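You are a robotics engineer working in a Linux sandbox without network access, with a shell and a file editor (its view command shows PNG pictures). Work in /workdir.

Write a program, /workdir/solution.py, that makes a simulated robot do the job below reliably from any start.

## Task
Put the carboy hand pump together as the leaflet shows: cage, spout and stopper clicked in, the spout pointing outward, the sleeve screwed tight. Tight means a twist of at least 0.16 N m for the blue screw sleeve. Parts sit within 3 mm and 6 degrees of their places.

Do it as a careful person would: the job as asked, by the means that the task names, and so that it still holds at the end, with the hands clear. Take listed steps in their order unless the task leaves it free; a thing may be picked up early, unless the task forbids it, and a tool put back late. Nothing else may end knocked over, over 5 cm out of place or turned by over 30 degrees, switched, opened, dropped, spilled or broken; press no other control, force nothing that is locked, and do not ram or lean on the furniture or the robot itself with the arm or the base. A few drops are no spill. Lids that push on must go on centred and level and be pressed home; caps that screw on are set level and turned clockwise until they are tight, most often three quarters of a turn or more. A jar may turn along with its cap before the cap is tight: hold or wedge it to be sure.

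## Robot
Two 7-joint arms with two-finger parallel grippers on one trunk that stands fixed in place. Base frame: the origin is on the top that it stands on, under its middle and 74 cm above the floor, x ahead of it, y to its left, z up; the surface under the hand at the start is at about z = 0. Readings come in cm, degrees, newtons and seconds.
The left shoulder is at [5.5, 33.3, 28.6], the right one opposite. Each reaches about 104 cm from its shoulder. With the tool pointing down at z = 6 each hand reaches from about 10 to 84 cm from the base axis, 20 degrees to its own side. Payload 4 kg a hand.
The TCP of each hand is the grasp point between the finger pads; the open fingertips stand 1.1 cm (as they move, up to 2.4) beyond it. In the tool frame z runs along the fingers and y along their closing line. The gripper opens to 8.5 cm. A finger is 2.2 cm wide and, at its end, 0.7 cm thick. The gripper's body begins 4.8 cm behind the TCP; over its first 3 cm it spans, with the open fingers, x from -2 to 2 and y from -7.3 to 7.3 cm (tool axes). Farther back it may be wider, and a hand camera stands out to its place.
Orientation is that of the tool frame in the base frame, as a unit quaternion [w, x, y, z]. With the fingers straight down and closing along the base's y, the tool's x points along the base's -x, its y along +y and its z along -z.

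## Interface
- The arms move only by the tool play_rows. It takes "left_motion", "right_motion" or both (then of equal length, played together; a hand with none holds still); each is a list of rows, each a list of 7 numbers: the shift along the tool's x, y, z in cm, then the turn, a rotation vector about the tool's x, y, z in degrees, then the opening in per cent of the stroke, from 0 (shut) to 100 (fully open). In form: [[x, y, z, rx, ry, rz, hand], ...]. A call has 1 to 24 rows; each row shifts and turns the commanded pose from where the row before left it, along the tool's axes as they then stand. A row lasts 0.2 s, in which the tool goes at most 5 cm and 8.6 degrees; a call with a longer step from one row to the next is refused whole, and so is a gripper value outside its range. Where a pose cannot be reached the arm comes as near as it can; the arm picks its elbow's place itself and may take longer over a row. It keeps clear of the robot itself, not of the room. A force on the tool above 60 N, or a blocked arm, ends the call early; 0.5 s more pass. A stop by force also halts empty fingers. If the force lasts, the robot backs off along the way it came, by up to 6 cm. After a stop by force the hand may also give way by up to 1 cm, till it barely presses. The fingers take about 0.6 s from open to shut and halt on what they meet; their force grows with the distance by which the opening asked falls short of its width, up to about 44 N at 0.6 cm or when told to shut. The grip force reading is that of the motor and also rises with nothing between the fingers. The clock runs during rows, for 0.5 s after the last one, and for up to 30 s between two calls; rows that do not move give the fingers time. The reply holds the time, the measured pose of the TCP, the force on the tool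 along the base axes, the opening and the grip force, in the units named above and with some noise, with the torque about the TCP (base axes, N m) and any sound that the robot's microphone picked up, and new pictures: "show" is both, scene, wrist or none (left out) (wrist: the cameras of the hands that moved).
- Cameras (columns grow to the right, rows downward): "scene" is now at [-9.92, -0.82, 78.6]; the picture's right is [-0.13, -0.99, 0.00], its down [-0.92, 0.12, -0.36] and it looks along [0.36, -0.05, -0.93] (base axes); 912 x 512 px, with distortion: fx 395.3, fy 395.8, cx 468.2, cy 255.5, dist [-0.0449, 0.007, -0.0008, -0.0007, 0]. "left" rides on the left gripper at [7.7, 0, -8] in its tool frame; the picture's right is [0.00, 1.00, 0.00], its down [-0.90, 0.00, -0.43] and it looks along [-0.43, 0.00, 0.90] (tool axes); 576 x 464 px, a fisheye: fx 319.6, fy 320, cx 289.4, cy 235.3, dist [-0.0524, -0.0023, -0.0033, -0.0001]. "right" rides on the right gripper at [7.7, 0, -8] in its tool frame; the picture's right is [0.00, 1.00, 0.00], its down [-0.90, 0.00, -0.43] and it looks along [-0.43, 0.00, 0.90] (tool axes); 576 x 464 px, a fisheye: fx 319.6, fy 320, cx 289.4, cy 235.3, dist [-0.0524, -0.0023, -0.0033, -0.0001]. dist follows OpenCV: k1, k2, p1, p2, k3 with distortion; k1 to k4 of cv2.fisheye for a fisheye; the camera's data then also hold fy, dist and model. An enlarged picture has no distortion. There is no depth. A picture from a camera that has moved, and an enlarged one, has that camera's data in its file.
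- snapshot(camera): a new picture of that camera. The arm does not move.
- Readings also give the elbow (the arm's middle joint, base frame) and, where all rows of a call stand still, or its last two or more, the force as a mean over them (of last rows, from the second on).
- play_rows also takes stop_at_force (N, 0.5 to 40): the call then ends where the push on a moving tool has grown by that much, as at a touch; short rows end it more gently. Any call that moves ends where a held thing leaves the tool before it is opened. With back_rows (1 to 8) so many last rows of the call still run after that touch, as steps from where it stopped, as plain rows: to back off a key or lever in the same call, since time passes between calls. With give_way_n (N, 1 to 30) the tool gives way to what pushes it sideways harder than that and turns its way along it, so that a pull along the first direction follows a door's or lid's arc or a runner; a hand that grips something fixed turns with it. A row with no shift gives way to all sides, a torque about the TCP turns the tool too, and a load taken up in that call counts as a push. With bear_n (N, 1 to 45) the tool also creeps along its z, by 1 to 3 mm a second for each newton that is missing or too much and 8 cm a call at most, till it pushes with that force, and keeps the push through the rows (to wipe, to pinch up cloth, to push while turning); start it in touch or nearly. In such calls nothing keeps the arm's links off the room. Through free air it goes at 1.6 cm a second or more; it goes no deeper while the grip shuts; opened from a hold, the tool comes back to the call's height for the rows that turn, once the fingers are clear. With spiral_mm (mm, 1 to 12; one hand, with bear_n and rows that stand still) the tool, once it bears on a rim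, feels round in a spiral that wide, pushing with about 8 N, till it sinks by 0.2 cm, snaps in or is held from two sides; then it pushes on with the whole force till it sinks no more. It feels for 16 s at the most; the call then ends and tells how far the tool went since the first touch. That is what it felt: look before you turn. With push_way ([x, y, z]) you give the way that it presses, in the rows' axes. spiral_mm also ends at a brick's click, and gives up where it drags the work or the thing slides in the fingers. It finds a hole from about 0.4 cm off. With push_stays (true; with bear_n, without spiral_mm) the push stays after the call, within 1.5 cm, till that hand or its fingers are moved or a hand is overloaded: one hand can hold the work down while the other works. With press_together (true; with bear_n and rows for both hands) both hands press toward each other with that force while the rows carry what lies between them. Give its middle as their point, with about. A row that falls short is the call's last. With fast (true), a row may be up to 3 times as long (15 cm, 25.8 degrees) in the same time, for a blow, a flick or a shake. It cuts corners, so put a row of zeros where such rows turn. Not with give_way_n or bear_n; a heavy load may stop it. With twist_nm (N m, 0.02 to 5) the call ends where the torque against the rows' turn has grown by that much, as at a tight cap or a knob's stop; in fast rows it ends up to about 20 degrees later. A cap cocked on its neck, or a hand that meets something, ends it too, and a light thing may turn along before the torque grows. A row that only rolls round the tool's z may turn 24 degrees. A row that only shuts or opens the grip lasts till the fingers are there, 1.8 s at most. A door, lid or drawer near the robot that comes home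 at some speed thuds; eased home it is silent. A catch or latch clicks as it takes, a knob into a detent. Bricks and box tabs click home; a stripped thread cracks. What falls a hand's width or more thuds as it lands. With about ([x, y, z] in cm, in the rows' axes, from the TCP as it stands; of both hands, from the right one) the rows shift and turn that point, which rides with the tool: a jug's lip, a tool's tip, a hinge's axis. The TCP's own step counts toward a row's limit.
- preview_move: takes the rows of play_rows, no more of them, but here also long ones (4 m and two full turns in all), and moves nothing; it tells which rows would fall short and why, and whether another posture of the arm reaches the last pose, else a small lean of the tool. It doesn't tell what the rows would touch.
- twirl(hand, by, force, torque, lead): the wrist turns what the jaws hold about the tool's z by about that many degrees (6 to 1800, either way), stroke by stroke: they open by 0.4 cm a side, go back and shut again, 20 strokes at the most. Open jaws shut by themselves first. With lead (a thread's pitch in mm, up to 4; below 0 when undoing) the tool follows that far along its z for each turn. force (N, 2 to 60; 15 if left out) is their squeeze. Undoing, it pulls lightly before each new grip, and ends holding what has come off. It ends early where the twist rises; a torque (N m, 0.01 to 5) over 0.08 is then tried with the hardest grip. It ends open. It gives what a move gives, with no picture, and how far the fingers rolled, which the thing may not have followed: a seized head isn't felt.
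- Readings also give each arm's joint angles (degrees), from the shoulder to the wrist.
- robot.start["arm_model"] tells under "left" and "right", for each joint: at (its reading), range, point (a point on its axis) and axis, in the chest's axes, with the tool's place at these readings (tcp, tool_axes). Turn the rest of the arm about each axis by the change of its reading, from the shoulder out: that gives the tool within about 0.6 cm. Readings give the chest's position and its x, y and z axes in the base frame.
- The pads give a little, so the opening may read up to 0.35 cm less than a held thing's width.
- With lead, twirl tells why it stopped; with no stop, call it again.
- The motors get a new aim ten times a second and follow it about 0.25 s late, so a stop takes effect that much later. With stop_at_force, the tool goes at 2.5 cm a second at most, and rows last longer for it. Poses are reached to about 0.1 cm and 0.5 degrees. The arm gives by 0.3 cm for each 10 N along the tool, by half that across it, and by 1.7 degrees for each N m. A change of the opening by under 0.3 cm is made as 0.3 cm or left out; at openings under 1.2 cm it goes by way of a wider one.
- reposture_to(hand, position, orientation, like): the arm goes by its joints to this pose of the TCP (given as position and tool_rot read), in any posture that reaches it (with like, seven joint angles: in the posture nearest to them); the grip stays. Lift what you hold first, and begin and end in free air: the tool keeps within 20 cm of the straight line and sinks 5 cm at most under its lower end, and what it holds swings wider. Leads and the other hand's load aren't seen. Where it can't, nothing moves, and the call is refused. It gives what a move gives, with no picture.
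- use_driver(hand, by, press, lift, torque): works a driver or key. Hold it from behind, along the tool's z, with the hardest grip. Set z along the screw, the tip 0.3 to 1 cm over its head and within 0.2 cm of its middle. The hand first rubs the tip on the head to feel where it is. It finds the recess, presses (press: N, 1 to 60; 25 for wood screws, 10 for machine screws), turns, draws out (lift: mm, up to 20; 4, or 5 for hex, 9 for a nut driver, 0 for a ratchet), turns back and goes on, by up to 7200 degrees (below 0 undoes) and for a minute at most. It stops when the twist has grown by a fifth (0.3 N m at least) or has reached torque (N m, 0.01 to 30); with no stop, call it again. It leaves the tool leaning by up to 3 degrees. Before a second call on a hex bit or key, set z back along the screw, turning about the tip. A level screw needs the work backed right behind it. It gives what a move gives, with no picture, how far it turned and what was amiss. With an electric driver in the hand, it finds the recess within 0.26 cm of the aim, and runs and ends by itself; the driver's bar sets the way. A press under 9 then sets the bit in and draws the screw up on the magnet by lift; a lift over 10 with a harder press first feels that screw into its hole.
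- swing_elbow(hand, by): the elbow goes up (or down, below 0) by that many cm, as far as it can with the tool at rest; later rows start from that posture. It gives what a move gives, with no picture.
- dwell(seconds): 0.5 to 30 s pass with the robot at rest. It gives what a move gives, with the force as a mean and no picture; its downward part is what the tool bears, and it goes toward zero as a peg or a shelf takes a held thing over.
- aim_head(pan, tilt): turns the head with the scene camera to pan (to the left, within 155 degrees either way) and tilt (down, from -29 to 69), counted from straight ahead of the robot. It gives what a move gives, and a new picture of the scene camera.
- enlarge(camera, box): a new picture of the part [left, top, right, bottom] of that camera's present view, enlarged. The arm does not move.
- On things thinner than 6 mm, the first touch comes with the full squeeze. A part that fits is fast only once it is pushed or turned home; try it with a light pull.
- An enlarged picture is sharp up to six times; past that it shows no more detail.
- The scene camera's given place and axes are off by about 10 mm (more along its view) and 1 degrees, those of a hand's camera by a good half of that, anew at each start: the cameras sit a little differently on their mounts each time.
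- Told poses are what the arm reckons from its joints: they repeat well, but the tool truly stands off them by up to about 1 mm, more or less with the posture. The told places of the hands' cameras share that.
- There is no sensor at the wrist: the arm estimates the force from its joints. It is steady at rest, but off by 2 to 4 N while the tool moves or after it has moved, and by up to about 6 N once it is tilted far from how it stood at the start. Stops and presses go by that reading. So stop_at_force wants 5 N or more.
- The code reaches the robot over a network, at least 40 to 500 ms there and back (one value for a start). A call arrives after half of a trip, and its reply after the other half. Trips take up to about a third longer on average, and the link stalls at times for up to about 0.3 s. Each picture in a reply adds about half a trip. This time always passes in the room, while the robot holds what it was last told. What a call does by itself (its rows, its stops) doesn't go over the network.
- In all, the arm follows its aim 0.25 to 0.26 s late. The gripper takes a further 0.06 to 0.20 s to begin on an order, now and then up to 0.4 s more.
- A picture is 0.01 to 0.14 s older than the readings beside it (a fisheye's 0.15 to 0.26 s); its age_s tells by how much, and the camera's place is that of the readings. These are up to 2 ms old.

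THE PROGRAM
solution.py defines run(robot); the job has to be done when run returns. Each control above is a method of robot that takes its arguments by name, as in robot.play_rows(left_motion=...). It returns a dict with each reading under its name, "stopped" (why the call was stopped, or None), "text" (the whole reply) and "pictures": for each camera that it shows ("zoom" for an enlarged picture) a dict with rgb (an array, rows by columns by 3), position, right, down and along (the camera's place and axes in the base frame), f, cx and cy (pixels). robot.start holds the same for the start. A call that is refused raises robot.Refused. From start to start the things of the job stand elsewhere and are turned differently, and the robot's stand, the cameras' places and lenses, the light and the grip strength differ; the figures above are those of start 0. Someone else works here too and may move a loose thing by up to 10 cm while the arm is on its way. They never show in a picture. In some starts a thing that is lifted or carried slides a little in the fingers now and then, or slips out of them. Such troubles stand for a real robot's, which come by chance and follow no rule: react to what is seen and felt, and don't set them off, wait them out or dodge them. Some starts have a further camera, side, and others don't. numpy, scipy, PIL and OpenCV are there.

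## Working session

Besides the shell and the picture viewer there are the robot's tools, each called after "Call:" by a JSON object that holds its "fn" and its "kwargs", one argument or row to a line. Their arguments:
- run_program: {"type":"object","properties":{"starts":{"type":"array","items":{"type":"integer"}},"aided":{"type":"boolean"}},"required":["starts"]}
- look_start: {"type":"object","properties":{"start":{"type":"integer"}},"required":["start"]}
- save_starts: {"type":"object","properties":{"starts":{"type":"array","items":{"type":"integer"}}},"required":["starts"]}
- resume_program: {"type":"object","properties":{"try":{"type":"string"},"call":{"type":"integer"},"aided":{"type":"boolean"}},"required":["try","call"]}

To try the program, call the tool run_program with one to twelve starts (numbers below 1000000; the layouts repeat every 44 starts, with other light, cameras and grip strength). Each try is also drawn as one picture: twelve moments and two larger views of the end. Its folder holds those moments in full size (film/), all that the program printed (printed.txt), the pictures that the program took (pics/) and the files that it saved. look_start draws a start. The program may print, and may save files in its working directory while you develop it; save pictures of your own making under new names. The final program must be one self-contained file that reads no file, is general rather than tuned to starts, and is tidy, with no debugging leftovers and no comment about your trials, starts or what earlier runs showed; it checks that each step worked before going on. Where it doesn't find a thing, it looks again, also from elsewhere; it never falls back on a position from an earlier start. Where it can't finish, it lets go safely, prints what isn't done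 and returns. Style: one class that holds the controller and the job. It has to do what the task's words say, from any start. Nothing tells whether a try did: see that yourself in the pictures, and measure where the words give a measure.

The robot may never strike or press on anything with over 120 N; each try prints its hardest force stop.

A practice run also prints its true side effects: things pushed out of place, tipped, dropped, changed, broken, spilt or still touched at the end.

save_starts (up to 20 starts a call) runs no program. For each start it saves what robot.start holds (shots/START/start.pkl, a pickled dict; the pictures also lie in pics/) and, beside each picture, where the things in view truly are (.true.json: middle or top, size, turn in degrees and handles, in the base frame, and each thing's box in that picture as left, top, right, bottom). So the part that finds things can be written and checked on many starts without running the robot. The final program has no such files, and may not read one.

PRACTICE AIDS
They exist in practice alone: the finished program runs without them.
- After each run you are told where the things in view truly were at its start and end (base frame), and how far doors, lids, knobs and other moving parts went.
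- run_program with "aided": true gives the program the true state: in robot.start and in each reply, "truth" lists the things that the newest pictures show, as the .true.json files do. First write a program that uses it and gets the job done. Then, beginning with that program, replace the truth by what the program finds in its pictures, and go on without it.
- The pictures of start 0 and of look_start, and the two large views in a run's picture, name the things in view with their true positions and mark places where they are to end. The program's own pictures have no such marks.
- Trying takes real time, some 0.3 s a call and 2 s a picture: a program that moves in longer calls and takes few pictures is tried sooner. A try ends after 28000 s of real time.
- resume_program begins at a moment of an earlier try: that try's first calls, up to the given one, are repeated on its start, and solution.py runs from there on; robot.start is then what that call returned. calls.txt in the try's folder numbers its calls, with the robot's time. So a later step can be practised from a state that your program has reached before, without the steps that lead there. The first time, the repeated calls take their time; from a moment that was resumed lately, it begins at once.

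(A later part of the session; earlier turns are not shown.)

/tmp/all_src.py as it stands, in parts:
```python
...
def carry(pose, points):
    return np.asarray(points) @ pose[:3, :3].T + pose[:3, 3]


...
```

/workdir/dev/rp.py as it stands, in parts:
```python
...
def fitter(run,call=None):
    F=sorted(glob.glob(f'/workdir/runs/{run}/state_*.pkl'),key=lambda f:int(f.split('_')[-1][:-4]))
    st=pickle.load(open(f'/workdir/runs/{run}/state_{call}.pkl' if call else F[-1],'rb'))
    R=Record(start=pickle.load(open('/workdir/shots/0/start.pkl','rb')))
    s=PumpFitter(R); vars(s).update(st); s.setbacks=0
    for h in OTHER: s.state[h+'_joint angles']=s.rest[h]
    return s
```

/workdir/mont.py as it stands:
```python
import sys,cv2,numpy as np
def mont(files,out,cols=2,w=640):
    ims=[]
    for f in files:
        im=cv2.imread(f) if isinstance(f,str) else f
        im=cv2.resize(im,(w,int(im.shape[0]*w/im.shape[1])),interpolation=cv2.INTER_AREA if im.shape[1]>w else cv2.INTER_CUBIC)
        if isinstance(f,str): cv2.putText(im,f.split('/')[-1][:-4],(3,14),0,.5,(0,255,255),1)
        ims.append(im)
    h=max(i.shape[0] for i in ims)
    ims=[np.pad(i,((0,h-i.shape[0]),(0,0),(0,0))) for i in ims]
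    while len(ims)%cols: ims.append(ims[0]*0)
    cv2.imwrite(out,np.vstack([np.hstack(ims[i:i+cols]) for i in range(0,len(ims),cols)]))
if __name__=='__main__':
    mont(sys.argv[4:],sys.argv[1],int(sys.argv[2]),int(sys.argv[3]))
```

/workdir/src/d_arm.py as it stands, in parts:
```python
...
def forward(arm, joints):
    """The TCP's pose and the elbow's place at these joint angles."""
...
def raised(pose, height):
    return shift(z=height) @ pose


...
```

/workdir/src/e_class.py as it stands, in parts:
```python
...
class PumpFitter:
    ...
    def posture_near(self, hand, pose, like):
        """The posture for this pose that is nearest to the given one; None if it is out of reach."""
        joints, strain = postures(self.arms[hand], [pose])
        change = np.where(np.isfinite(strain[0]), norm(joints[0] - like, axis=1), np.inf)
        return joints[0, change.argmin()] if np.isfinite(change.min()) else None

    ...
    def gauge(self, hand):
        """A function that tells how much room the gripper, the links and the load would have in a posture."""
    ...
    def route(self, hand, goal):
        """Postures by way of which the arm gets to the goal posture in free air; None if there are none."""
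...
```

```bash
cd /workdir; sed -n 330,580p src/e_class.py
```

```text
        """The solids of whatever may hide a part at this place from eye."""
        things = [(self.tcp(hand) @ load.pose, load.name) for hand, load in self.held.items() if load]
        near = [each for each in self.poses
                if each != name and cdist(np.linspace(place, eye, 16)[1:], self.surface(each)).min() < 3]
        near += [each for each in self.fitted if each != name and 'body' in near]
        things += [(self.pose_of(each), each) for each in near]
        solids = [solid for pose, each in things for solid in placed(pose, SHAPES[each])]
        return solids + self.fixtures() if name in ('spout', 'stopper') else solids

    def hidden(self, name, tcp, width):
        """The share of a part that other things or the fingers hide from the camera of a hand in this pose."""
        points, eye, (low, high) = self.surface(name)[::3], carry(tcp, CAMERA), gripper_boxes(width)
        return np.mean(behind_solids(points, eye, self.screens(name, eye, points.mean(0)))
                       | behind_boxes(carry(inverse(tcp), points), CAMERA, low[:8], high[:8]))

    def recognise(self, view, name, guesses, reach):
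        """The best fit of the part near one of the guessed poses; None if the view does not show it.

        After a setback, a part that fits none of them well is also tried as propped on something.
        """
        solids, maps, middle = self.solids(name), colour_maps(view, 4), MIDDLES[name]
        others = self.screens(name, view.eye[:3, 3], carry(guesses[0], middle))
        blind = .5 * np.float32(finger_mask(view, 4) | (silhouette(view, others, 4) > 0))
        evidence = [np.maximum(image, blind) for image in maps[PARTS[name].colour]]
        if name == 'body' and self.fitted:
            evidence = [np.max([image, *evidence, *maps['red'], *maps['pale']], 0) for image in maps['white']]

        def match(pose, distance):
            return match_colour(view, evidence, solids, pose, distance)

        def fit_from(pose, _, share, propped=False):
            turn = 10 if name in ('body', 'spout') or abs(pose[2, 2]) < .99 else .1
            lift = .05 if name in ('body', 'spout') else .12
            slack = [1, 1, lift, .2, .2, turn] if view.hand in self.calibrated else [1, 1, 1, 2, 2, turn]
            fit = fit_edges(view, solids, pose, [2, 2, 2, 20, 20, 20] if propped else slack, others=others)
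            if name == 'bellows' and 45 < lean_of(pose) < 135:
                fit.quality += RIB_ALLOWANCE
            doubt = .65 if propped or lean_of(pose) > 135 else 1
            fit.share, fit.merit = share, fit.score * (1 + max(share, 0)) * doubt
            return fit

        def best_pose():
            return max(fits, key=lambda fit: fit.merit).pose

        matches = sorted((match(guess, reach) for guess in guesses), key=lambda each: -each[1])
        if len(guesses) == 1:
            fits = [fit_from(*match(matches[0][0], 1)), fit_from(guesses[0], *match(guesses[0], .2)[1:])]
        else:
            leans, floor = [round(lean_of(each[0]) / 10) for each in matches], self.floor(guesses[0] @ shift(*middle))
            matches = [match(raised(pose, self.floor(pose @ shift(*middle)) - floor), 1)
                       for rank, (pose, *_) in enumerate(matches) if rank < 4 or leans.index(leans[rank]) == rank]
            fits = [fit_from(*each) for each in matches if each[2] > .15]
            if fits and (name == 'body' or lean_of(best_pose()) > 10):
                fits.append(fit_from(*match(turned_about(best_pose(), middle, z=180), 1)))
            if fits and lean_of(best_pose()) > 10 and name != 'spout':
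                fits.append(fit_from(*match(self.guesses(name, carry(best_pose(), middle))[0], .2)))
        if self.setbacks and name != 'body' and 0 < max((fit.quality for fit in fits if fit.share > .2), default=0) < .75:
            ends = [turned_about(best_pose(), middle, z=turn) for turn in ((0,) if name == 'spout' else (0, 180))]
            tilted = [fit_from(*match(raised(turned_about(pose, middle, x, y), .5), 1), propped=True)
                      for pose in ends for x, y in product((0, 14, -14), repeat=2)]
            fits += [fit for fit in tilted if -.6 < self.surface(name, fit.pose)[:, 2].min() < 1.6]
        return best_fit(fit for fit in fits if fit.quality > (.5 if fit.share > .15 else .72))

    def guesses(self, name, place):
        """All the ways in which the part may rest with its middle at this place."""
        spot = shift(place[0], place[1])
        return [raised(spot @ rest, self.floor(spot)) for rest in resting_poses(name)]

    def look_at(self, hand, name, unsure=False):
        """Looks at a part where it was last seen and notes its pose; tells how far off that is."""
        pose, points = self.poses[name], self.surface(name)
        middle = carry(pose, MIDDLES[name])
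        view = self.zoom(hand, points[norm(points[:, :2] - middle[:2], axis=1) < 7], 1.5)
        fit = self.recognise(view, name, [pose], 3.5)
        if unsure or fit is None or fit.quality < .72:
            guesses = self.guesses(name, middle)
            fit = best_fit([fit, self.recognise(view, name, guesses, 5.5),
                            lean_of(pose) > 10 and self.recognise(view, name, guesses[:1], .5)])
        if fit:
            self.note_pose(name, fit.pose)
        elif self.hidden(name, self.tcp(hand), self.width(hand)) < .6:
            del self.poses[name]
            self.search([self.snapshot(hand)], [name])
        if name not in self.poses:
            raise Setback(f'the {name} is not where it was')
        return difference(pose, self.poses[name])

    def face(self, name):
        """Takes a hand to where it has a close and clear view of a part; gives that hand, if one gets there."""
        middle = shift(*self.surface(name).mean(0))
        poses = [middle @ tool(heading, 15) @ shift(-1, 0, -10) for heading in range(0, 360, 30)]
        hidden = [self.hidden(name, pose, STROKE) for pose in poses]
        poses = [pose for pose, share in zip(poses, hidden) if share < min(hidden) + .15]
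        for some in poses[self.setbacks % 3::3] if self.setbacks > 1 else [], poses:
            choice = self.handiest(some, STROKE, least=1.5)
            if choice:
                hand, stance = choice
                self.park(OTHER[hand])
                self.travel(hand, stance.joints, stance.pose)
                self.set_jaws(hand, STROKE)
                return hand
        return None

    def note_pose(self, name, pose):
        """Notes where a part is. The spout, unless it is turned aside in its stand, tells where that is."""
        if name == 'spout' and lean_of(pose) < 10:
            step = difference(pose if self.stand is None else self.stand, pose)
            self.stand = pose if abs(step[5]) < 12 or norm(step[:2]) > 2 else self.stand
        if name == 'stopper' and lean_of(pose) < 10 and self.stand is not None:
            step = difference(pose, self.stand @ STOPPER_RING)
            pose = raised(pose, step[2]) if norm(step[:2]) < .8 else pose
        self.poses[name] = pose

    def find_furniture(self, views):
        """Finds the leaflet and the trays, and where the table is bare."""
        def evidence(images, height):
            return from_above(views, [2 * image - 1 for image in images], height)

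        wood = [view.maps['wood'] for view in views]
        paper = [view.maps['neutral'] * ramp(view.maps['light'] / np.median(view.maps['light'][tone > .5]), 1.05, 1.3)
                 if (tone > .5).any() else tone for view, tone in zip(views, wood)]
        across, depth, beside = np.arange(-20, 20.5), 3 * LEAFLET_SLOPE, evidence(wood, 3)
        pose, score = match_outline(
            [(from_above(views, wood, 0), grid([-1, -2], across)), (-beside, grid(depth, across)),
             (evidence(paper, 1), grid(LEAFLET_SLOPE, across)), (beside, grid(depth + np.arange(-1, 3), [22, 23])),
             (beside, grid(depth + np.arange(-1, 3), [-22, -23]))], range(0, 360, 3))
        self.leaflet = pose if score > .55 else self.leaflet
        if self.leaflet is not None:
            board = grid(0, np.linspace(-21.5, 21.5, 12), np.linspace(.3, 27, 8))
            board = carry(self.leaflet, board + board[:, 2:] * [LEAFLET_SLOPE, 0, 0])
            for view in views:
                cv2.fillConvexPoly(view.valid, cv2.convexHull(np.int32(project(view, board))), 0)
        inner, outer, self.trays = -evidence(wood, .8), evidence(wood, .8), []
        top = np.uint8(evidence(wood, 0) > .3)
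        for _ in range(2):
            pose, score = match_outline(
                [(inner, np.vstack([frame_points(TRAY[0] - band, TRAY[1] - band) for band in (.5, 1.5)])),
                 (outer, np.vstack([frame_points(TRAY[0] + band, TRAY[1] + band) for band in (.5, 1.5)]))],
                range(0, 180, 2))
            if score > .4:
                self.trays.append(pose)
                within = (abs(carry(inverse(pose), TABLE)[..., :2]) < TRAY).all(2)
                inner[within], top[within] = -1, 1
        top = cv2.morphologyEx(top, cv2.MORPH_OPEN, np.ones((7, 7), np.uint8))
        self.top = cv2.morphologyEx(top, cv2.MORPH_CLOSE, np.ones((25, 25), np.uint8))

    def on_table(self, place):
        cell = np.int32(2 * (place[:2] - TABLE[0, 0, :2]))
        return (cell >= 0).all() and (cell < self.top.shape).all() and self.top[tuple(cell)]

    def patches(self, view, colour):
        """The patches of this colour that the view shows on the table, beside the pump: their places and sizes."""
        found = []
        for image in view.maps[colour]:
            mask = cv2.morphologyEx(np.uint8(image > .5), cv2.MORPH_CLOSE, np.ones((3, 3), np.uint8))
            count, labels, boxes, middles = cv2.connectedComponentsWithStats(mask)
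            for label in range(1, count):
                place = on_level(view, middles[label], 1.5 if colour == 'red' else 3.5)
                scale = norm(place - view.eye[:3, 3]) / view.focal[0]
                area, size = boxes[label, 4] * scale ** 2, boxes[label, 2:4].max() * scale
                if not (.7 if colour == 'red' else 3) < area < 130 or size > 18 or not self.on_table(place):
                    continue
                if 'body' in self.poses and cdist(np.linspace(place, view.eye[:3, 3], 90), self.surface('body')).min() < .5:
                    continue
                patch = labels == label
                near, far = (cv2.dilate(np.uint8(patch), np.ones((span, span), np.uint8)) for span in (3, 7))
                grey = view.maps['light'] * view.maps['neutral']
                stands_out = colour != 'white' or grey[patch].mean() > 1.22 * np.percentile(grey[far > near], 70)
                if stands_out and view.valid[patch].mean() > .6 and area > size * .6 * (colour == 'white'):
                    found.append(Record(view=view, place=place, size=size))
        return found

    def search(self, views, names):
        """Looks for these parts among the coloured patches of the views, and notes those that it finds."""
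        for colour in ('blue', 'pale', 'white', 'red'):
            wanted, found = [name for name in names if PARTS[name].colour == colour], []
            seen = [self.surface(name) for name in self.poses if PARTS[name].colour == colour]
            for patch in sorted((patch for view in views if wanted for patch in self.patches(view, colour)),
                                key=lambda patch: norm(patch.place - patch.view.eye[:3, 3]) - patch.size):
                if any(norm(each - patch.place, axis=1).min() < min(2.2, 14 - patch.size) for each in seen):
                    continue
                close = self.zoom(patch.view.hand, patch.place[None], patch.size / 2 + 3)
                for name in wanted:
                    fit = self.recognise(close, name, self.guesses(name, patch.place), 7)
                    if fit and fit.quality > .62 and fit.share > .3 and self.on_table(fit.pose[:3, 3]):
                        found.append((fit, name))
                        seen.append(self.surface(name, fit.pose))
            for fit, name in sorted(found, key=lambda entry: -entry[0].quality * (1 + entry[0].share)):
                points = self.surface(name, fit.pose)
                if name not in self.poses and all(cdist(points, self.surface(each)).min(1).mean() > 1
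                                                  for each in self.poses):
                    self.note_pose(name, fit.pose)

    def go_and_look(self, hand, x, y, height=36):
        """Takes a hand to an overview with its camera aimed about at (x, y) and gives its picture."""
        poses = [shift(x, y, height) @ tool(heading) @ shift(6) for heading in range(0, 360, 15)]
        joints, strain = postures(self.arms[hand], poses)
        strain += np.array([abs(wrap(heading)) / 45 for heading in range(0, 360, 15)])[:, None]
        row, column = np.unravel_index(strain.argmin(), strain.shape)
        if not np.isfinite(strain[row, column]):
            raise Setback(f'the {hand} hand cannot look there')
        self.travel(hand, joints[row, column], poses[row])
        return self.snapshot(hand)

    def survey(self, names):
        """Finds the furniture and these parts, from more places if need be."""
        for name in names:
            self.poses.pop(name, None)
        views = []
        for hand in sorted(OTHER, key=lambda hand: self.side(hand) * self.tcp(hand)[1, 3]):
            views.append(self.go_and_look(hand, 34, self.side(hand) * 19))
        self.find_furniture(views)
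        self.search(views, names)
        for hand, x, y in (('right', 60, -8), ('left', 60, 12), ('right', 36, -40), ('left', 36, 40),
                           ('right', 28, -2), ('left', 28, 2), ('right', 60, -35), ('left', 60, 35)):
            missing = [name for name in names if name not in self.poses]
            if not missing and self.leaflet is not None:
                return
            try:
                self.park(OTHER[hand])
                views.append(self.go_and_look(hand, x, y))
            except Setback:
                continue
            self.find_furniture(views)
            self.search(views[-1:], missing)

    def calibrate(self, hand):
        """Works out how the hand's camera truly sits, from several views of the body."""
        self.park(OTHER[hand])
        fits, headings, agreed = [], [], False
        obstacles = np.r_[self.obstacles(), self.parked(OTHER[hand])]
        for distance, pitch, aside in ((22, 0, 7), (13, 0, -5), (11, 0, 0), (12, -30, 0), (12, 25, 0)):
            options = [heading for heading in range(0, 360, 15)
                       if len(headings) != 2 or abs(wrap(heading - headings[1])) > 110]
            middle = shift(*self.poses['body'][:2, 3], 4)
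            stance = self.stance(hand, [middle @ tool(heading, pitch) @ shift(0, aside, -distance)
                                        for heading in options], [STROKE], obstacles, 1, least=1.5)
            if stance is None:
                continue
            headings.append(options[stance.index])
            self.travel(hand, stance.joints, stance.pose)
            guesses = [self.poses['body']] if fits else self.guesses('body', middle[:3, 3])
            fit = self.recognise(self.zoom(hand, self.surface('body'), 2.5), 'body', guesses, 5)
            if fit and fit.quality > .65:
                fits.append(fit_edges(fit.view, self.pump(), fit.pose, [1, 1, 1, 2, 2, 5], reach=.15))
                self.mount[hand], self.poses['body'], agreed = adjust_mount(fits, self.poses['body'])
        if len(fits) < 3 or not agreed:
            self.mount[hand] = np.zeros(6)
            raise Setback('the views of the body do not agree')
        self.calibrated.add(hand)
```

```bash
cd /workdir; cat src/d_arm.py; W=190 ./lg 030_start0 504 516 'zzz'
```

```text
def unfold_arm(model, chest):
    """The arm's joints as they stand with all readings at zero, in the base frame."""
    points, axes = np.array(model['point']), np.array(model['axis'])
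    tcp = shift(*model['tcp'])
    tcp[:3, :3] = Rotation.from_matrix(np.transpose(model['tool_axes'])).as_matrix()
    for index, angle in enumerate(model['at']):
        back = shift(*points[index]) @ spin(*-angle * axes[index]) @ shift(*-points[index])
        points[index:], axes[index:], tcp = carry(back, points[index:]), axes[index:] @ back[:3, :3].T, back @ tcp
    points, tcp = points + chest, shift(*chest) @ tcp
    return Record(points=points, axes=axes, tcp=tcp, signs=np.sign(axes.sum(1)), limits=np.array(model['range']),
                  shoulder=np.r_[points[0, :2], points[1, 2]], lengths=np.diff([*points[[1, 3, 5], 2], tcp[2, 3]]))


def forward(arm, joints):
    """The TCP's pose and the elbow's place at these joint angles."""
    pose = np.eye(4)
    for index, (point, axis, angle) in enumerate(zip(arm.points, arm.axes, joints)):
        if index == 3:
            elbow = carry(pose, point)
        pose = pose @ shift(*point) @ spin(*angle * axis) @ shift(*-point)
    return pose @ arm.tcp, elbow


def zyz(matrix, sign):
    """Angles about z, y and z that give these rotations, the middle one with this sign."""
    return np.degrees(np.stack([np.arctan2(sign * matrix[..., 1, 2], sign * matrix[..., 0, 2]),
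                                sign * np.arccos(np.clip(matrix[..., 2, 2], -1, 1)),
                                np.arctan2(sign * matrix[..., 2, 1], -sign * matrix[..., 2, 0])], -1))


def postures(arm, poses):
    """Joint angles for each pose, with the elbow swung and the wrist flipped in several ways, and their strain.

    The strain is infinite where the pose is out of reach.
    """
    poses = np.array(poses)[:, None]
    upper, fore, hand = arm.lengths
    swing = np.radians(np.arange(-45, 46, 15))[:, None]
    span = poses[..., :3, 3] - hand * poses[..., :3, 2] - arm.shoulder
    length = norm(span, axis=-1, keepdims=True)
    ahead = span / length
    up = [0, 0, 1] - ahead[..., 2:] * ahead
    up /= norm(up, axis=-1, keepdims=True) + 1e-9
    rise = np.arccos(np.clip((upper ** 2 + length ** 2 - fore ** 2) / (2 * upper * length), -1, .999))
    first = np.cos(rise) * ahead + np.sin(rise) * (np.cos(swing) * up + np.sin(swing) * np.cross(ahead, up))
    second = span - upper * first
    second /= norm(second, axis=-1, keepdims=True)
    hinge = np.cross(first, second)
    hinge /= norm(hinge, axis=-1, keepdims=True)
    shoulder = zyz(np.stack([np.cross(hinge, first), hinge, first], -1), np.sign(np.cross(first, hinge)[..., 2]))
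    bend = np.degrees(np.arccos(np.clip((first * second).sum(-1, keepdims=True), -1, 1)))
    wrist = np.stack([np.cross(hinge, second), hinge, second], -2) @ poses[..., :3, :3] @ arm.tcp[:3, :3].T
    joints = np.hstack([np.concatenate([shoulder, bend, zyz(wrist, sign)], -1) for sign in (1, -1)]) * arm.signs
    room = np.minimum(joints - arm.limits[:, 0], arm.limits[:, 1] - joints) / [1, 1, 1, .4, 1.5, 1.5, 1.5]
    strain = (ramp(room, 25, 5) ** 2).sum(-1) + np.tile(swing[:, 0], 2) ** 2 * 2 + (joints[..., 4] / 250) ** 2
    inward = -span[..., 1] / arm.shoulder[1]
    strain += ramp(abs(joints[..., 5]), 22, 4) + ramp(joints[..., 3], 55, 25) + ramp(inward, 1.1, 2)
    round_trunk = (inward > .65) & (span[..., 0] < 2)
    return joints, np.where((room.min(-1) > 6) & (joints[..., 3] > 25) & ~round_trunk, strain, np.inf)


def joint_distance(first, second):
    return np.abs(second - first) @ [1, 1, .8, .8, .5, .5, .2]


def explore(arm, start, goal, free):
    """A path of postures with free legs, found by growing a tree from either end; None if the trees do not meet."""
    def nearest(tree, joints):
        return min(tree, key=lambda branch: joint_distance(branch[-1], joints))

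    def shortened(path):
        skip = next((index for index in range(len(path) - 1, 1, -1) if free(path[0], path[index])), 1)
        return [path[0], *shortened(path[skip:])] if len(path) > 1 else path

    luck, trees = np.random.default_rng(0), ([[start]], [[goal]])
    for turn in range(800):
        aim = start + luck.random() * (goal - start) + luck.normal(size=7) * [20, 20, 15, 25, 30, 30, 50]
        branch = nearest(trees[turn % 2], aim)
        way = np.clip(aim, *(arm.limits + [8, -8]).T) - branch[-1]
        tip = branch[-1] + way * min(1, 25 / joint_distance(0, way))
        if free(branch[-1], tip):
            trees[turn % 2].append([*branch, tip])
            rest = nearest(trees[1 - turn % 2], tip)[::-1]
            if free(tip, rest[0]):
                return shortened([*branch, tip, *rest][::-1 if turn % 2 else 1])
    return None


def limb(start, end, radius):
    return spheres(np.linspace(start, end, int(norm(end - start) / 3) + 2), radius)


def arm_spheres(arm, tcp, elbow):
    """The arm from the upper arm to the gripper's back, as spheres."""
    wrist, flange = carry(tcp, [(0, 0, -arm.lengths[2]), (0, 0, -20)])
    return np.r_[limb(arm.shoulder + .4 * (elbow - arm.shoulder), elbow, 5.5), limb(elbow, wrist, 5),
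                 limb(wrist, flange, 4.7)]


def gripper_spheres(tcp, width):
    """The gripper's outside, as small spheres."""
    points = []
    for low, high in zip(*gripper_boxes(width)):
        block = grid(*(np.linspace(a, b, int((b - a) / 1.6) + 2) for a, b in zip(low, high)))
        points.append(block[((block == low) | (block == high)).any(1)])
    return spheres(carry(tcp, np.vstack(points)), .7)


def sphere_gap(some, others):
    """The narrowest gap between two sets of spheres."""
    return (cdist(some[:, :3], others[:, :3]) - some[:, 3:] - others[:, 3]).min(initial=np.inf)


def gripper_gap(tcp, width, obstacles, floor):
    """How much room the gripper has; its parts farther from the fingertips ask for more."""
    low, high = gripper_boxes(width)
    wanted = np.array([0, .05, .15, .3] * 2 + [.7] * 3)
    local = carry(inverse(tcp), obstacles[:, :3])
    near = (abs(local - [2, 0, -8]) - obstacles[:, 3:] < [12, 11, 14]).all(1)
    beyond = np.maximum(low - local[near, None], local[near, None] - high)
    gaps = norm(np.maximum(beyond, 0), axis=2) + np.minimum(beyond.max(2), 0) - obstacles[near, 3:] - wanted
    heights = carry(tcp, box_corners(low, high))[..., 2].min(1) - floor - wanted
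    return min(gaps.min(initial=3.), heights.min())


def raised(pose, height):
    return shift(z=height) @ pose


TURNS = np.array([spin(z=angle) for angle in range(0, 360, 15)])


def twins(name, pose):
    """The poses in which the part looks and fits as in this one."""
    return pose @ TURNS[:1 if name == 'spout' else None]


def downward(pose):
    """Whether the tool points down enough, with its fingers about side by side."""
    return pose[2, 2] < -.42 and abs(pose[2, 1]) < .45


def grip_at(pose, width, drawback=0., roll=0):
    """A tool pose in a part's frame, the width between the fingers there, and how far it must be able to roll on."""
    return Record(pose=pose, width=width, drawback=drawback, roll=roll)


def lengthwise_grips(middle, width, depth, drawback):
    """Grips that close along the z axis of the pose middle, the fingertips reaching this far beyond that axis."""
    return [grip_at(middle @ spin(x=side) @ tool(0) @ shift(offset, 0, depth - fingertip(width)), width,
                    drawback + abs(offset)) for side, offset in product((90, -90), (0, -.5, .5, -1, 1))]


def lying_stopper_grips():
    """Grips that keep off the surface under a lying stopper: across its head, or on its head's faces."""
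    found, head, tip = [], grid(0, 0, np.linspace(.8, 2, 13)), fingertip(1.6)
    for side, pitch, place in product((1, -1), range(30, 136, 15), np.arange(-.4, 3.3, .3)):
        corner = 1.1 * abs(np.cos(np.radians(pitch)))
        pose = shift(side * (.62 - corner), 0, place) @ tool(0, side * pitch) @ shift(z=-tip)
        x, _, z = carry(inverse(pose), head).T
        overlap = np.mean((abs(x) < 1.05) & (z < tip - .05))
        if overlap > .45:
            found.append(grip_at(pose, 1.6, 4.5 - 3 * overlap + abs(pitch - 45) / 60))
    return found + lengthwise_grips(shift(z=1.4), 1.2, -.45, 7)


@cache
def grips(name, fitting=True):
    """The grips for seating a part, or else all those for moving it about."""
    spec, found = PARTS[name], []
    surface = spheres(skin(SHAPES[name], .25), 0)
    tip, (_, radius, length) = fingertip(spec.width), SKINS[name].max(0)
    for side in (0, 180, 90, 270) if name == 'spout' else (0,):
        for pitch, height, offset in product(range(-60, 61, 15), spec.heights, (.5, .1, -.3)):
            if pitch or offset == .5:
                pose = shift(z=height) @ tool(side, pitch) @ shift(-offset * np.sign(pitch), 0, -tip)
                drawback = abs(pitch) / 30 + abs(height - spec.heights[0]) / 2 + .5 - offset + min(side, 1) * 1.5
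                found.append(grip_at(pose, spec.width, drawback))
        for width, heights in () if fitting else WAISTS[name].items():
            for pitch, height, (offset, depth) in product(range(-180, 180, 15), heights,
                                                          ((0, .9), (0, .45), (-.6, .45), (.6, .45))):
                pose = shift(z=height) @ tool(side, pitch) @ shift(offset, 0, depth - fingertip(width))
                drawback = 1.9 - depth + abs(offset) + abs(height - heights[0]) / 3 + (width != spec.width) / 2
                found.append(grip_at(pose, width, drawback))
    if not fitting and name == 'spout':
        found += [grip for turn in (5, 185) for grip in lengthwise_grips(shift(3.4, 0, 7.33) @ spin(y=turn), 1.2, .4, 3)]
    elif not fitting:
        found += lengthwise_grips(shift(z=length / 2), length, min(.55, 2.3 - radius), 3)
    if name == 'stopper':
        found += [grip for grip in lying_stopper_grips() if lean_of(grip.pose) > 115 or not fitting]
    return [grip for grip in found if all(
        gripper_gap(raised(grip.pose, -lift * grip.pose[2, 2]), grip.width + .2, surface, -np.inf) > -.03
        for lift in (0, 1.5, 3))]


def landings(name):
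    """Poses over the origin in which a part may be let go: at rest, the most upright first, or tipping into a rest."""
    rests = sorted(PARTS[name].rests, key=lean_of)
    if name == 'spout':
        return [grounded(name, rest) for rest in rests]
    return [grounded(name, rest @ spin(y=tilt)) for rest in rests
            for tilt in ((0, 12, 25) if 0 < lean_of(rest) < 170 else (0,))]


def can_land(name, landing, grip):
    """Whether a hand with this grip could set the part down so on a bare table."""
    return any(downward(pose) and gripper_gap(pose, grip.width + 1, np.zeros((0, 4)), 0) > .05
               for pose in twins(name, landing)[::6] @ grip.pose)


def presses(name):
    """Poses of the shut fingers with their lowest edge just above the point at which a part is pressed home."""
    return [grip_at(shift(*PRESS_POINTS[name]) @ shift(z=.4) @ tool(heading, pitch)
                    @ shift(-np.sign(pitch), 0, -fingertip(0)), 0., abs(pitch) / 20)
            for pitch in (0, 3, -3, 15, -15) for heading in range(0, 360 if name == 'spout' else 1, 30)]


def steadying(name):
    """Tool poses in the body's frame that steady the pump while this part goes on, and the width they pinch."""
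    if name == 'stopper':
        return [shift(SPOUT_SOCKET, 0, height) @ tool(heading, pitch) @ shift(z=-fingertip(1.2))
                for height in (7.8, 8.8) for heading, pitch in ((180, 15), (180, 30), (0, -15), (0, -30))], 1.2
    return [shift(VENT_SOCKET, 0, 4.7) @ tool(heading, pitch) @ shift(z=.8 - fingertip(1.6))
            for heading in (0, -15, 15) for pitch in (45, 37, 52)], 1.6


SLEEVE_GRIP = grip_at(shift(z=2.8) @ tool(0) @ shift(z=-fingertip(6)), 6.7, roll=TIGHTENING_STROKE)


[504] see#118 l body 1 [17.74 9.38 0.01] yaw -33 lean 0 q 0.71 share 0.88 sc 62.6 err [0.09 0.05 0.01 0.2]
[504] see#118 l body 24 [17.74 9.38 0.01] yaw -33 lean 0 q 0.72 share 0.71 sc 62.7 err [0.09 0.05 0.01 0.2]
[504] MOVED [0.04 -0.14 -0.1 -0.04 -0.44 -0.07]
[504] PLAN stopper 24 ('left', 'cost 5.6 pitch 60', ([-1.83, 0. , 2.93]), None, 5) 0.6s
[504] PICK stopper left open 2.9 pitch 60 lean 30
[505] route left [27.77 -17.36 7.07] [51 52 0 80 -33 61 124] 3 0.1s
[510] see#119 l stopper 1 [25.2 -18.46 1.23] yaw 26 lean 90 q 0.86 share 0.85 sc 5.9 err [0.1 0.07 0.03] tilt 90/90
[515] held#120 stopper w 1.57 (([0.05, 0. , -0.02, -0.01, -0.26, 0.02]), 'q 0.78', 'err [0.08 0.05 0.1] tilt 90/90')
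[515] route left [11.78 12.18 11.61] [137 45 0 137 47 59 -1] None 3.7s
[515] PRINT stopper: no free way for the left arm
[515] SETBACK
```

```bash
cd /workdir; cat dev/rp.py | head -70; ls runs/030_start0/*.pkl; cat src/a_head.py src/b_parts.py
```

```text
import pickle,sys,numpy as np,cv2,glob,json,os
sys.path.insert(0,'/workdir')
from mont import mont
np.set_printoptions(precision=2,suppress=True,linewidth=200)
open('/tmp/all_src.py','w').write(_src:=''.join(open(f).read() for f in sorted(glob.glob('/workdir/src/*.py'))))
exec(compile(_src,'/tmp/all_src.py','exec'))
def files(run):
    F=sorted(glob.glob(f'/workdir/runs/{run}/pics/*.png'),key=lambda f:int(os.path.basename(f).split('_')[0]))
    first=os.path.basename(F[0]).split('_')[0]
    resumed='RESUME=None' not in open(f'/workdir/runs/{run}/solution.py').read() and first!='000' and not os.path.exists(f'/workdir/runs/{run}/nofirst')
    return [f for f in F if not os.path.basename(f).startswith(first if resumed or run=='019_start2' else '000')]
def entries(run):
    F=files(run)
    for e in pickle.load(open(f'/workdir/runs/{run}/log.pkl','rb')):
        e['file']=F[e['view']['k']] if 'k' in e['view'] else None; e['run']=run
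        yield e
def view_of(e):
    e['view'].setdefault('grippers',[(e['view']['tcp'],e['view']['width'])])
    return Record(**e['view'],rgb=np.float32(cv2.imread(e['file'])[...,::-1]*e['gain']))
def overlay(view,fit,scale=1,text=''):
    im=np.uint8(np.clip(view.rgb[...,::-1],0,255)).copy(); im=cv2.resize(im,None,fx=scale,fy=scale,interpolation=cv2.INTER_CUBIC)
    if hasattr(fit,'points'):
        for p,h in zip(project(view,carry(fit.pose,fit.points)),fit.hit):
            cv2.circle(im,tuple(np.int32(((p+.5)*scale-.5)*16)),20,(0,255,0) if h>.5 else (0,200,255),-1,cv2.LINE_AA,4)
    cv2.putText(im,text,(4,22),0,.7,(0,255,255),2)
    return im
def solids_of(e):
    return SHAPES[e['name']]+([s for n,T in e['fitted'].items() for s in placed(T,SHAPES[n])] if e['name']=='body' else [])
def others_of(e):
    return [s for l in e['held'].values() if l and l[0]!=e['name'] for s in placed(l[1],SHAPES[l[0]])]
def stub(e):
    s=PumpFitter.__new__(PumpFitter); s.fitted=e['fitted']; s.stand=e.get('stand'); s.trays=[]; s.calibrated={'left','right'}
    s.poses={}; s.screens=lambda name,eye,place:others_of(e)+(s.fixtures() if name in('spout','stopper') else []); return s
_H={'valve':2,'cage':2.6,'bellows':4.6,'top':3.7,'sleeve':5.3,'stopper':2}
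def error(name,pose,T):
    if name in _H:
        c=[0,0,_H[name]/2]; return np.r_[carry(pose,c)-carry(T,c),abs(lean_of(pose)-lean_of(T))]
    return difference(T,pose)[[0,1,2,5]]
def snap_from(png,gain=None):
    j=json.load(open(png[:-3]+'json')); rgb=cv2.imread(png)[...,::-1]
    told=shift(*j['position']); told[:3,:3]=Rotation.from_matrix(np.transpose([j[k] for k in('right','down','along')])).as_matrix()
    M=shift(7.7,0,-8); M[:3,:3]=Rotation.from_matrix(np.transpose([[0,1,0],[-.9,0,-.43],[-.43,0,.9]])).as_matrix()
    v=Record(rgb=np.float32(rgb*white_balance(rgb)),tcp=told@inverse(M),width=8.5,told=told,eye=told,focal=np.array([j['f'],j.get('fy',j['f'])]),centre=np.array([j['cx'],j['cy']]),dist=j.get('dist'))
    v.grippers=[(v.tcp,8.5)]
    lit = cv2.erode(np.uint8(cv2.blur(v.rgb.max(2), (5, 5)) > 14), np.ones((7, 7), np.uint8))
    v.valid=np.float32(lit*~finger_mask(v)); v.maps=colour_maps(v); return v
def fitter(run,call=None):
    F=sorted(glob.glob(f'/workdir/runs/{run}/state_*.pkl'),key=lambda f:int(f.split('_')[-1][:-4]))
    st=pickle.load(open(f'/workdir/runs/{run}/state_{call}.pkl' if call else F[-1],'rb'))
    R=Record(start=pickle.load(open('/workdir/shots/0/start.pkl','rb')))
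    s=PumpFitter(R); vars(s).update(st); s.setbacks=0
    for h in OTHER: s.state[h+'_joint angles']=s.rest[h]
    return s
runs/030_start0/log.pkl
runs/030_start0/state_115.pkl
runs/030_start0/state_153.pkl
runs/030_start0/state_178.pkl
runs/030_start0/state_205.pkl
runs/030_start0/state_358.pkl
runs/030_start0/state_418.pkl
runs/030_start0/state_460.pkl
runs/030_start0/state_522.pkl
runs/030_start0/state_562.pkl
runs/030_start0/state_602.pkl
runs/030_start0/state_630.pkl
runs/030_start0/state_88.pkl
"""Puts the carboy hand pump together with two arms and their hand cameras.

Lengths are in cm, angles in degrees, forces in N. Poses are 4 x 4 matrices in the base frame.
A part's frame lies on its axis at its lower end; the body's x points to the spout's socket.
"""
from functools import cache
from itertools import product
from types import SimpleNamespace as Record

import cv2
import numpy as np
from scipy.optimize import least_squares
from scipy.spatial.distance import cdist
from scipy.spatial.transform import Rotation

norm, inverse = np.linalg.norm, np.linalg.inv


def spin(x=0., y=0., z=0.):
    """Pose that turns by this rotation vector."""
    pose = np.eye(4)
    pose[:3, :3] = Rotation.from_rotvec([x, y, z], degrees=True).as_matrix()
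    return pose


def shift(x=0., y=0., z=0.):
    pose = np.eye(4)
    pose[:3, 3] = x, y, z
    return pose


def carry(pose, points):
    return np.asarray(points) @ pose[:3, :3].T + pose[:3, 3]


def nudge(pose, step):
    """The pose shifted by step[:3] and turned about its own origin by step[3:], in the outer axes."""
    place = pose[:3, 3]
    return shift(*(place + step[:3])) @ spin(*step[3:]) @ shift(*-place) @ pose


def turned_about(pose, point, x=0., y=0., z=0.):
    """The pose turned about one of its own points by this rotation vector, in the outer axes."""
    pivot = carry(pose, point)
    return shift(*pivot) @ spin(x, y, z) @ shift(*-pivot) @ pose


def difference(pose, other):
    """The step that nudges pose onto other."""
    turn = Rotation.from_matrix(other[:3, :3] @ pose[:3, :3].T).as_rotvec(degrees=True)
    return np.r_[other[:3, 3] - pose[:3, 3], turn]


def tool(heading, pitch=0.):
    """Fingers down, the camera looking toward heading; a pitch swings the fingertips that way."""
    return spin(z=heading) @ spin(y=180 - pitch)


def yaw_of(pose):
    return np.degrees(np.arctan2(pose[1, 0], pose[0, 0]))


def lean_of(pose):
    return np.degrees(np.arccos(np.clip(pose[2, 2], -1, 1)))


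def standing(pose):
    """The pose set upright on the table."""
    return shift(*pose[:2, 3]) @ spin(z=yaw_of(pose))


def wrap(angle):
    return (angle + 180) % 360 - 180


def ramp(value, low, high):
    return np.clip((value - low) / (high - low), 0, 1)


def lathe(outline, bores=(), rims=None, pose=np.eye(4), bend=False):
    """A solid of revolution: outline is (radius, z) upward, bores are (radius, from z, to z), rims show as edges."""
    return Record(outline=np.array(outline, float), bores=bores, rims=outline if rims is None else rims, pose=pose,
                  bend=bend)


def tube(radius, line):
    """A bent tube along a line of (x, z) points."""
    return [lathe([(radius, 0), (radius, np.hypot(x1 - x0, z1 - z0))], rims=(), bend=(x1, z1) != line[-1],
                  pose=shift(x0, 0, z0) @ spin(y=np.degrees(np.arctan2(x1 - x0, z1 - z0))))
            for (x0, z0), (x1, z1) in zip(line, line[1:])]


def placed(pose, solids):
    return [Record(**{**vars(solid), 'pose': pose @ solid.pose}) for solid in solids]


SPOUT_SOCKET, VENT_SOCKET = 5.44, -4.87
SHAPES = {
    'body': [lathe([(3.42, 0), (3.42, 2.75), (2.68, 3.3), (2.68, 5.25), (3.02, 5.65), (3.02, 6.0), (2.62, 6.0),
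                    (2.62, 7.3)], [(2.33, 6.0, 7.3)],
                   [(3.42, 0), (3.42, 2.75), (3.02, 5.65), (3.02, 6.0), (2.61, 7.3), (2.33, 7.22)]),
             lathe([(1.07, 6.0), (1.07, 6.8)], [(.4, 6.0, 6.8)], [(1.07, 6.8), (.4, 6.7)]),
             lathe([(1.05, 3.45), (1.05, 6.2)], [(.62, 4.4, 6.2)], [(1.05, 3.45), (1.04, 6.2), (.62, 6.1)],
                   shift(SPOUT_SOCKET)),
             lathe([(.8, 3.75), (.8, 5.6)], [(.4, 4.7, 5.6)], [(.8, 3.75), (.79, 5.6), (.4, 5.5)], shift(VENT_SOCKET)),
             *tube(.5, [(2.6, 4.7), (4.5, 4.7)]), *tube(.48, [(-2.6, 4.1), (-4.2, 4.1)])],
    'valve': [lathe([(.37, 0), (.37, .7), (.94, .7), (.94, 1.03), (.6, 1.03), (.6, 1.9), (.5, 2.0)])],
    'cage': [lathe([(1.5, 0), (1.5, 2.6)], [(1.08, 0, 2.3)], [(1.5, 0), (1.5, 2.5), (1.4, 2.6), (1.08, 0)])],
    'bellows': [lathe([(2.2, 0), (2.26, .06), (2.26, 4.36), (2.2, 4.6)], [(1.49, 0, 4.6), (1.72, 4.33, 4.6)],
                      [(2.26, .06), (2.2, 4.6), (1.72, 4.6), (1.49, 4.3)])],
    'top': [lathe([(1.35, 0), (1.49, .2), (1.49, .8), (2.36, .8), (2.46, .9), (2.46, 1.18), (2.06, 1.18), (2.06, 3.25),
                   (1.8, 3.7)], rims=[(1.35, 0), (2.46, .92), (2.44, 1.18), (2.06, 1.18), (1.79, 3.7)])],
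    'sleeve': [lathe([(3.0, 0), (3.0, 5.08), (2.8, 5.3)], [(2.7, 0, 4.9), (2.11, 4.9, 5.3)],
                     [(3.0, 0), (3.0, 5.08), (2.8, 5.3), (2.7, 0), (2.11, 5.3)])],
    'spout': [lathe([(.5, 0), (.6, .1), (.6, 1.8), (.9, 1.8), (.9, 2.4), (.6, 2.4)],
                    rims=[(.5, 0), (.6, 1.8), (.9, 1.8), (.9, 2.4), (.6, 2.4)]),
              *tube(.6, [(0, 2.4), (0, 5.9), (.2, 6.7), (.75, 7.28), (1.55, 7.5), (5.25, 7.17), (5.95, 6.85),
                         (6.38, 6.25), (6.68, 4.6)])],
    'stopper': [lathe([(.37, 0), (.37, .8), (.8, .8), (.8, 1.92), (.73, 2.0)], rims=[(.37, 0), (.8, .8), (.73, 1.98)])],
}
STOPPER_RING = shift(-6.06, 0, .1)
SPOUT_STAND = [lathe([(1, -.1), (1, 1.75)]), lathe([(.77, -.2), (.77, .8)], pose=STOPPER_RING),
               *(lathe([(.68, -.1), (.68, 4.5)], pose=shift(6.65, y)) for y in (-.45, .45))]


def part(colour, tilts, width=0., heights=(), seat=(0, 0), entry=0., slack=.3, clicks=False):
    """How a part looks and rests, where it is gripped, its seat (x, z) on the body and how far it goes in."""
    return Record(colour=colour, rests=[spin(*tilt) if np.ndim(tilt) else spin(y=tilt) for tilt in tilts],
                  width=width, heights=heights, seat=shift(seat[0], 0, seat[1]), entry=entry, slack=slack, clicks=clicks)


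PARTS = {
    'body': part('blue', [0]),
    'valve': part('red', [0, 180, 51, 109], 1.2, (1.15, 1.4), (0, 6.1), .7),
    'cage': part('white', [0, 180, 90], 3.0, (1.55, 1.8), (0, 6.0), 2.1, .4, True),
    'bellows': part('pale', [0, 90], 4.5, (3.0, 2.6), (0, 6.0), 2.6),
    'top': part('white', [0, 180, 100, 40], 4.1, (1.7, 2.2), (0, 9.82), .8),
    'sleeve': part('blue', [0, 180, 90], 6.0, (2.6, 3.2), (0, 6.97), 6.6),
    'spout': part('white', [0, (93, 0), (-93, 0)], 1.2, (4.4, 3.6, 2.8), (SPOUT_SOCKET, 4.4), 1.8, 1., True),
    'stopper': part('red', [0, 180, 90], 1.6, (1.05, 1.3), (VENT_SOCKET, 4.8), .8, .45, True),
}
WAISTS = {'valve': {1.2: (1.5, 1.8), 1.88: (.87,)}, 'cage': {3.0: (1.3, .6, 2)}, 'bellows': {4.5: (2.3, 1.2, 3.4)},
          'top': {4.1: (2, 2.7), 4.92: (1,), 2.98: (.3,)}, 'sleeve': {6.0: (2.5, 1.2, 3.8)}, 'spout': {1.2: (4.6, 3.4)},
          'stopper': {1.6: (1.5, 1.15)}}
ORDER = list(PARTS)[1:]
OTHER = {'left': 'right', 'right': 'left'}
STROKE = 8.5
CAMERA = 7.7, 0, -8
TRAY_FLOOR = .4
TRAY = 12, 9
LEAFLET_SLOPE = .51
RIB_ALLOWANCE = .14
SLEEVE_HOME = 6.0
THREAD_PITCH = .3
TIGHTENING_STROKE = 32
TIGHT_PUSH = 4.5
PRESS_POINTS = {'cage': (0, 0, 2.6), 'spout': (1.2, 0, 8.1), 'stopper': (0, 0, 2)}
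```

```bash
cd /workdir/dev; cat > t25.py <<'E'
from rp import *
s=fitter('030_start0',522)
print({k:v[:3,3] for k,v in s.poses.items()}, s.rest)
hand='left'; s.state['left_joint angles']=[51,52,0,80,-33,61,124]; s.state['left_gripper_width']=1.57
s.state['right_gripper_width']=2.2
s.poses.pop('stopper',None)
goal=np.array([137,45,0,137,47,59,-1.])
gap=s.gauge(hand)
print(gap(goal),forward(s.arms[hand],goal))
T=forward(s.arms[hand],goal)[0]; print('wrist',carry(T,[0,0,-s.arms[hand].lengths[2]]), s.arms[hand].lengths, s.arms[hand].limits)
for h in (2,4,8,14,22):
    j=s.posture_near(hand,raised(T,h),goal); print(h,j,None if j is None else gap(j))
st=np.array(s.state['left_joint angles'],float)
print(gap(st))
T=forward(s.arms[hand],st)[0]
for h in (2,4,8,14,22):
    j=s.posture_near(hand,raised(T,h),st); print(h,j,None if j is None else gap(j))
print(s.route(hand,goal))
print(s.route(hand,s.rest[hand]))
s.state['left_joint angles']=s.rest[hand]
print(s.route(hand,goal))
E
python3 t25.py; grep -E "route|PLAN|PICK" ../runs/030_start0/log.txt | tail -42 | cut -c1-150
```

```text
{'body': array([17.74,  9.38,  0.01])} {'left': array([  0.  , -12.78,   0.  , 107.7 ,   0.  ,  85.09,  49.99]), 'right': array([ -0.  , -12.79,  -0.  , 107.71,  -0.  ,  85.08,  50.  ])}
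[0.59 3.99 3.  ] (array([[-0.49,  0.06,  0.87, 11.83],
       [ 0.04,  1.  , -0.05, 12.08],
       [-0.87,  0.01, -0.49, 11.65],
       [ 0.  ,  0.  ,  0.  ,  1.  ]]), array([-15.4 ,  12.32,  58.36]))
wrist [-15.03  13.56  26.95] [42.08 31.44 30.95] [[-175.  175.]
 [-126.  126.]
 [-175.  175.]
 [   2.  145.]
 [-175.  175.]
 [-117.  117.]
 [-175.  175.]]
2 [137.25  40.99  -0.   137.13  45.17  61.7    2.21] [1.34 4.09 3.  ]
4 [137.25  37.    -0.   136.95  43.69  64.67   5.47] [1.22 4.13 3.  ]
8 [137.25  29.23   0.   135.86  41.26  71.21  11.92] [1.32 4.09 3.  ]
14 [137.25  18.65  -0.   132.48  39.1   81.91  21.18] [1.31 4.09 3.  ]
22 [137.25   7.61  -0.   125.2   38.91  96.19  32.67] [1.24 4.12 3.  ]
[2.91 5.33 3.  ]
2 [ 51.13  50.18   0.    79.45 -32.35  62.93 122.45] [3.   5.33 3.  ]
4 [ 51.13  48.46   0.    78.76 -31.73  64.98 121.02] [3.   5.33 3.  ]
8 [ 51.13  45.29   0.    76.83 -30.61  69.34 118.16] [3.   5.33 3.  ]
14 [ 51.13  41.31   0.    72.54 -29.34  76.5  113.84] [3.   5.33 3.  ]
22 [ 51.13  37.73   0.    64.   -28.5   87.13 107.92] [1.21 4.77 3.  ]
None
[array([ 51,  52,   0,  80, -33,  61, 124]), array([  0.  , -12.78,   0.  , 107.7 ,   0.  ,  85.09,  49.99])]
[array([  0.  , -12.78,   0.  , 107.7 ,   0.  ,  85.09,  49.99]), array([ 89.62,  -4.4 ,  -9.58, 131.55,  33.09,  81.54,  33.16]), array([110.1 ,   2.86, -12.88, 131.63,  21.49,  77.79,  30.12]), array([137.,  45.,   0., 137.,  47.,  59.,  -1.])]
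[491] route left [17.57  9.39 16.79] [ 64   6   0 130   0  44  29] 2 0.0s
[504] PLAN stopper 24 ('left', 'cost 5.6 pitch 60', array([-1.83,  0.  ,  2.93]), None, 5) 0.6s
[504] PICK stopper left open 2.9 pitch 60 lean 30
[505] route left [ 27.77 -17.36   7.07] [ 51  52   0  80 -33  61 124] 3 0.1s
[515] route left [11.78 12.18 11.61] [137  45   0 137  47  59  -1] None 3.7s
[522] route left [27.93 18.89 36.01] [ 32  -7   0 103   0  84 148] 2 0.0s
[526] route right [ 27.92 -18.9   36.  ] [ 32  -7   0 103   0  84 148] 2 0.0s
[531] route left [28.   32.87 36.01] [  0 -13   0 108   0  85  50] 2 0.0s
[533] route right [ 27.79 -17.09  11.12] [ 35  24   0 121  -2  49  -3] 2 0.0s
[538] PLAN stopper 20 ('left', 'cost 6.1 pitch 60', array([-2.03,  0.  ,  2.58]), None, 5) 0.4s
[538] PICK stopper left open 2.9 pitch 60 lean 30
[538] route right [ 27.99 -32.87  36.  ] [  0 -13   0 108   0  85  50] 2 0.0s
[541] route left [ 27.62 -17.52   7.14] [ 51  52   0  80 -34  61 124] 2 0.1s
[551] route left [11.65 12.22 11.21] [137  45   0 137  47  58  -2] None 3.8s
[552] route left [ 29.5  -16.07   8.14] [ 51  58   0  63 -24  80 137] 2 0.0s
[552] route left [ 29.5  -16.07   8.14] [ 51  58   0  63 -24  80 137] 2 0.0s
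[562] route left [27.93 18.89 36.01] [ 32  -7   0 103   0  84 148] 2 0.0s
[566] route right [ 27.92 -18.9   36.  ] [ 32  -7   0 103   0  84 148] 2 0.0s
[572] route left [28.   32.87 36.01] [  0 -13   0 108   0  85  50] 2 0.0s
[574] route right [ 29.01 -14.34  11.1 ] [ 43  26   0 117   6  51  13] 2 0.0s
[578] PLAN stopper 18 ('left', 'cost 5.6 pitch 60', array([-2.23,  0.  ,  2.24]), None, 5) 2.1s
[578] PICK stopper left open 2.9 pitch 60 lean 30
[578] route right [ 27.99 -32.87  36.  ] [  0 -13   0 108   0  85  50] 2 0.0s
[581] route left [ 29.21 -15.94   7.44] [ 52  58   0  64 -24  79 137] 2 0.1s
[591] route left [11.58 12.36 10.93] [137  46   0 137  47  58  -2] None 4.2s
[592] route left [ 31.23 -16.08   8.36] [ 50  59   0  59 -23  82 137] 2 0.0s
[592] route left [ 31.23 -16.08   8.36] [ 50  59   0  59 -23  82 137] 2 0.0s
[602] route left [ 30.19 -14.63  11.16] [  58   35    0  100  -14   33 -137] 2 0.1s
[608] PLAN stopper 14 ('left', 'cost 7.3 pitch 60', array([-2.23,  0.  ,  2.24]), None, 5) 12.5s
[608] PICK stopper left open 2.9 pitch 60 lean 30
[609] route left [ 31.24 -16.21   7.49] [ 50  60   0  59 -23  82 137] 2 0.1s
[619] route left [11.52 12.38 10.84] [138  46   0 137  47  58  -3] None 3.7s
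[620] route left [ 31.14 -16.06   8.42] [ 50  59   0  59 -23  82 137] 2 0.0s
[620] route left [ 31.14 -16.06   8.42] [ 50  59   0  59 -23  82 137] 2 0.0s
[630] route left [ 29.09 -14.24  11.45] [ 48  36 -25 103  31  33 149] 2 0.1s
[634] PLAN stopper 14 ('left', 'cost 8.0 pitch 60', array([-2.23,  0.  ,  2.24]), None, 5) 21.2s
[634] PICK stopper left open 2.9 pitch 60 lean 30
[635] route left [ 31.13 -16.01   7.45] [ 50  59   0  61 -24  80 136] 2 0.1s
[643] route left [11.57 12.35 10.91] [137  46   0 137  47  58  -2] None 4.0s
[644] route left [ 31.21 -16.09   8.37] [ 50  59   0  59 -23  83 137] 2 0.0s
[644] route left [ 31.21 -16.09   8.37] [ 50  59   0  59 -23  83 137] 2 0.0s
[654] route left [28.   32.87 36.01] [  0 -13   0 108   0  85  50] 3 0.1s
```

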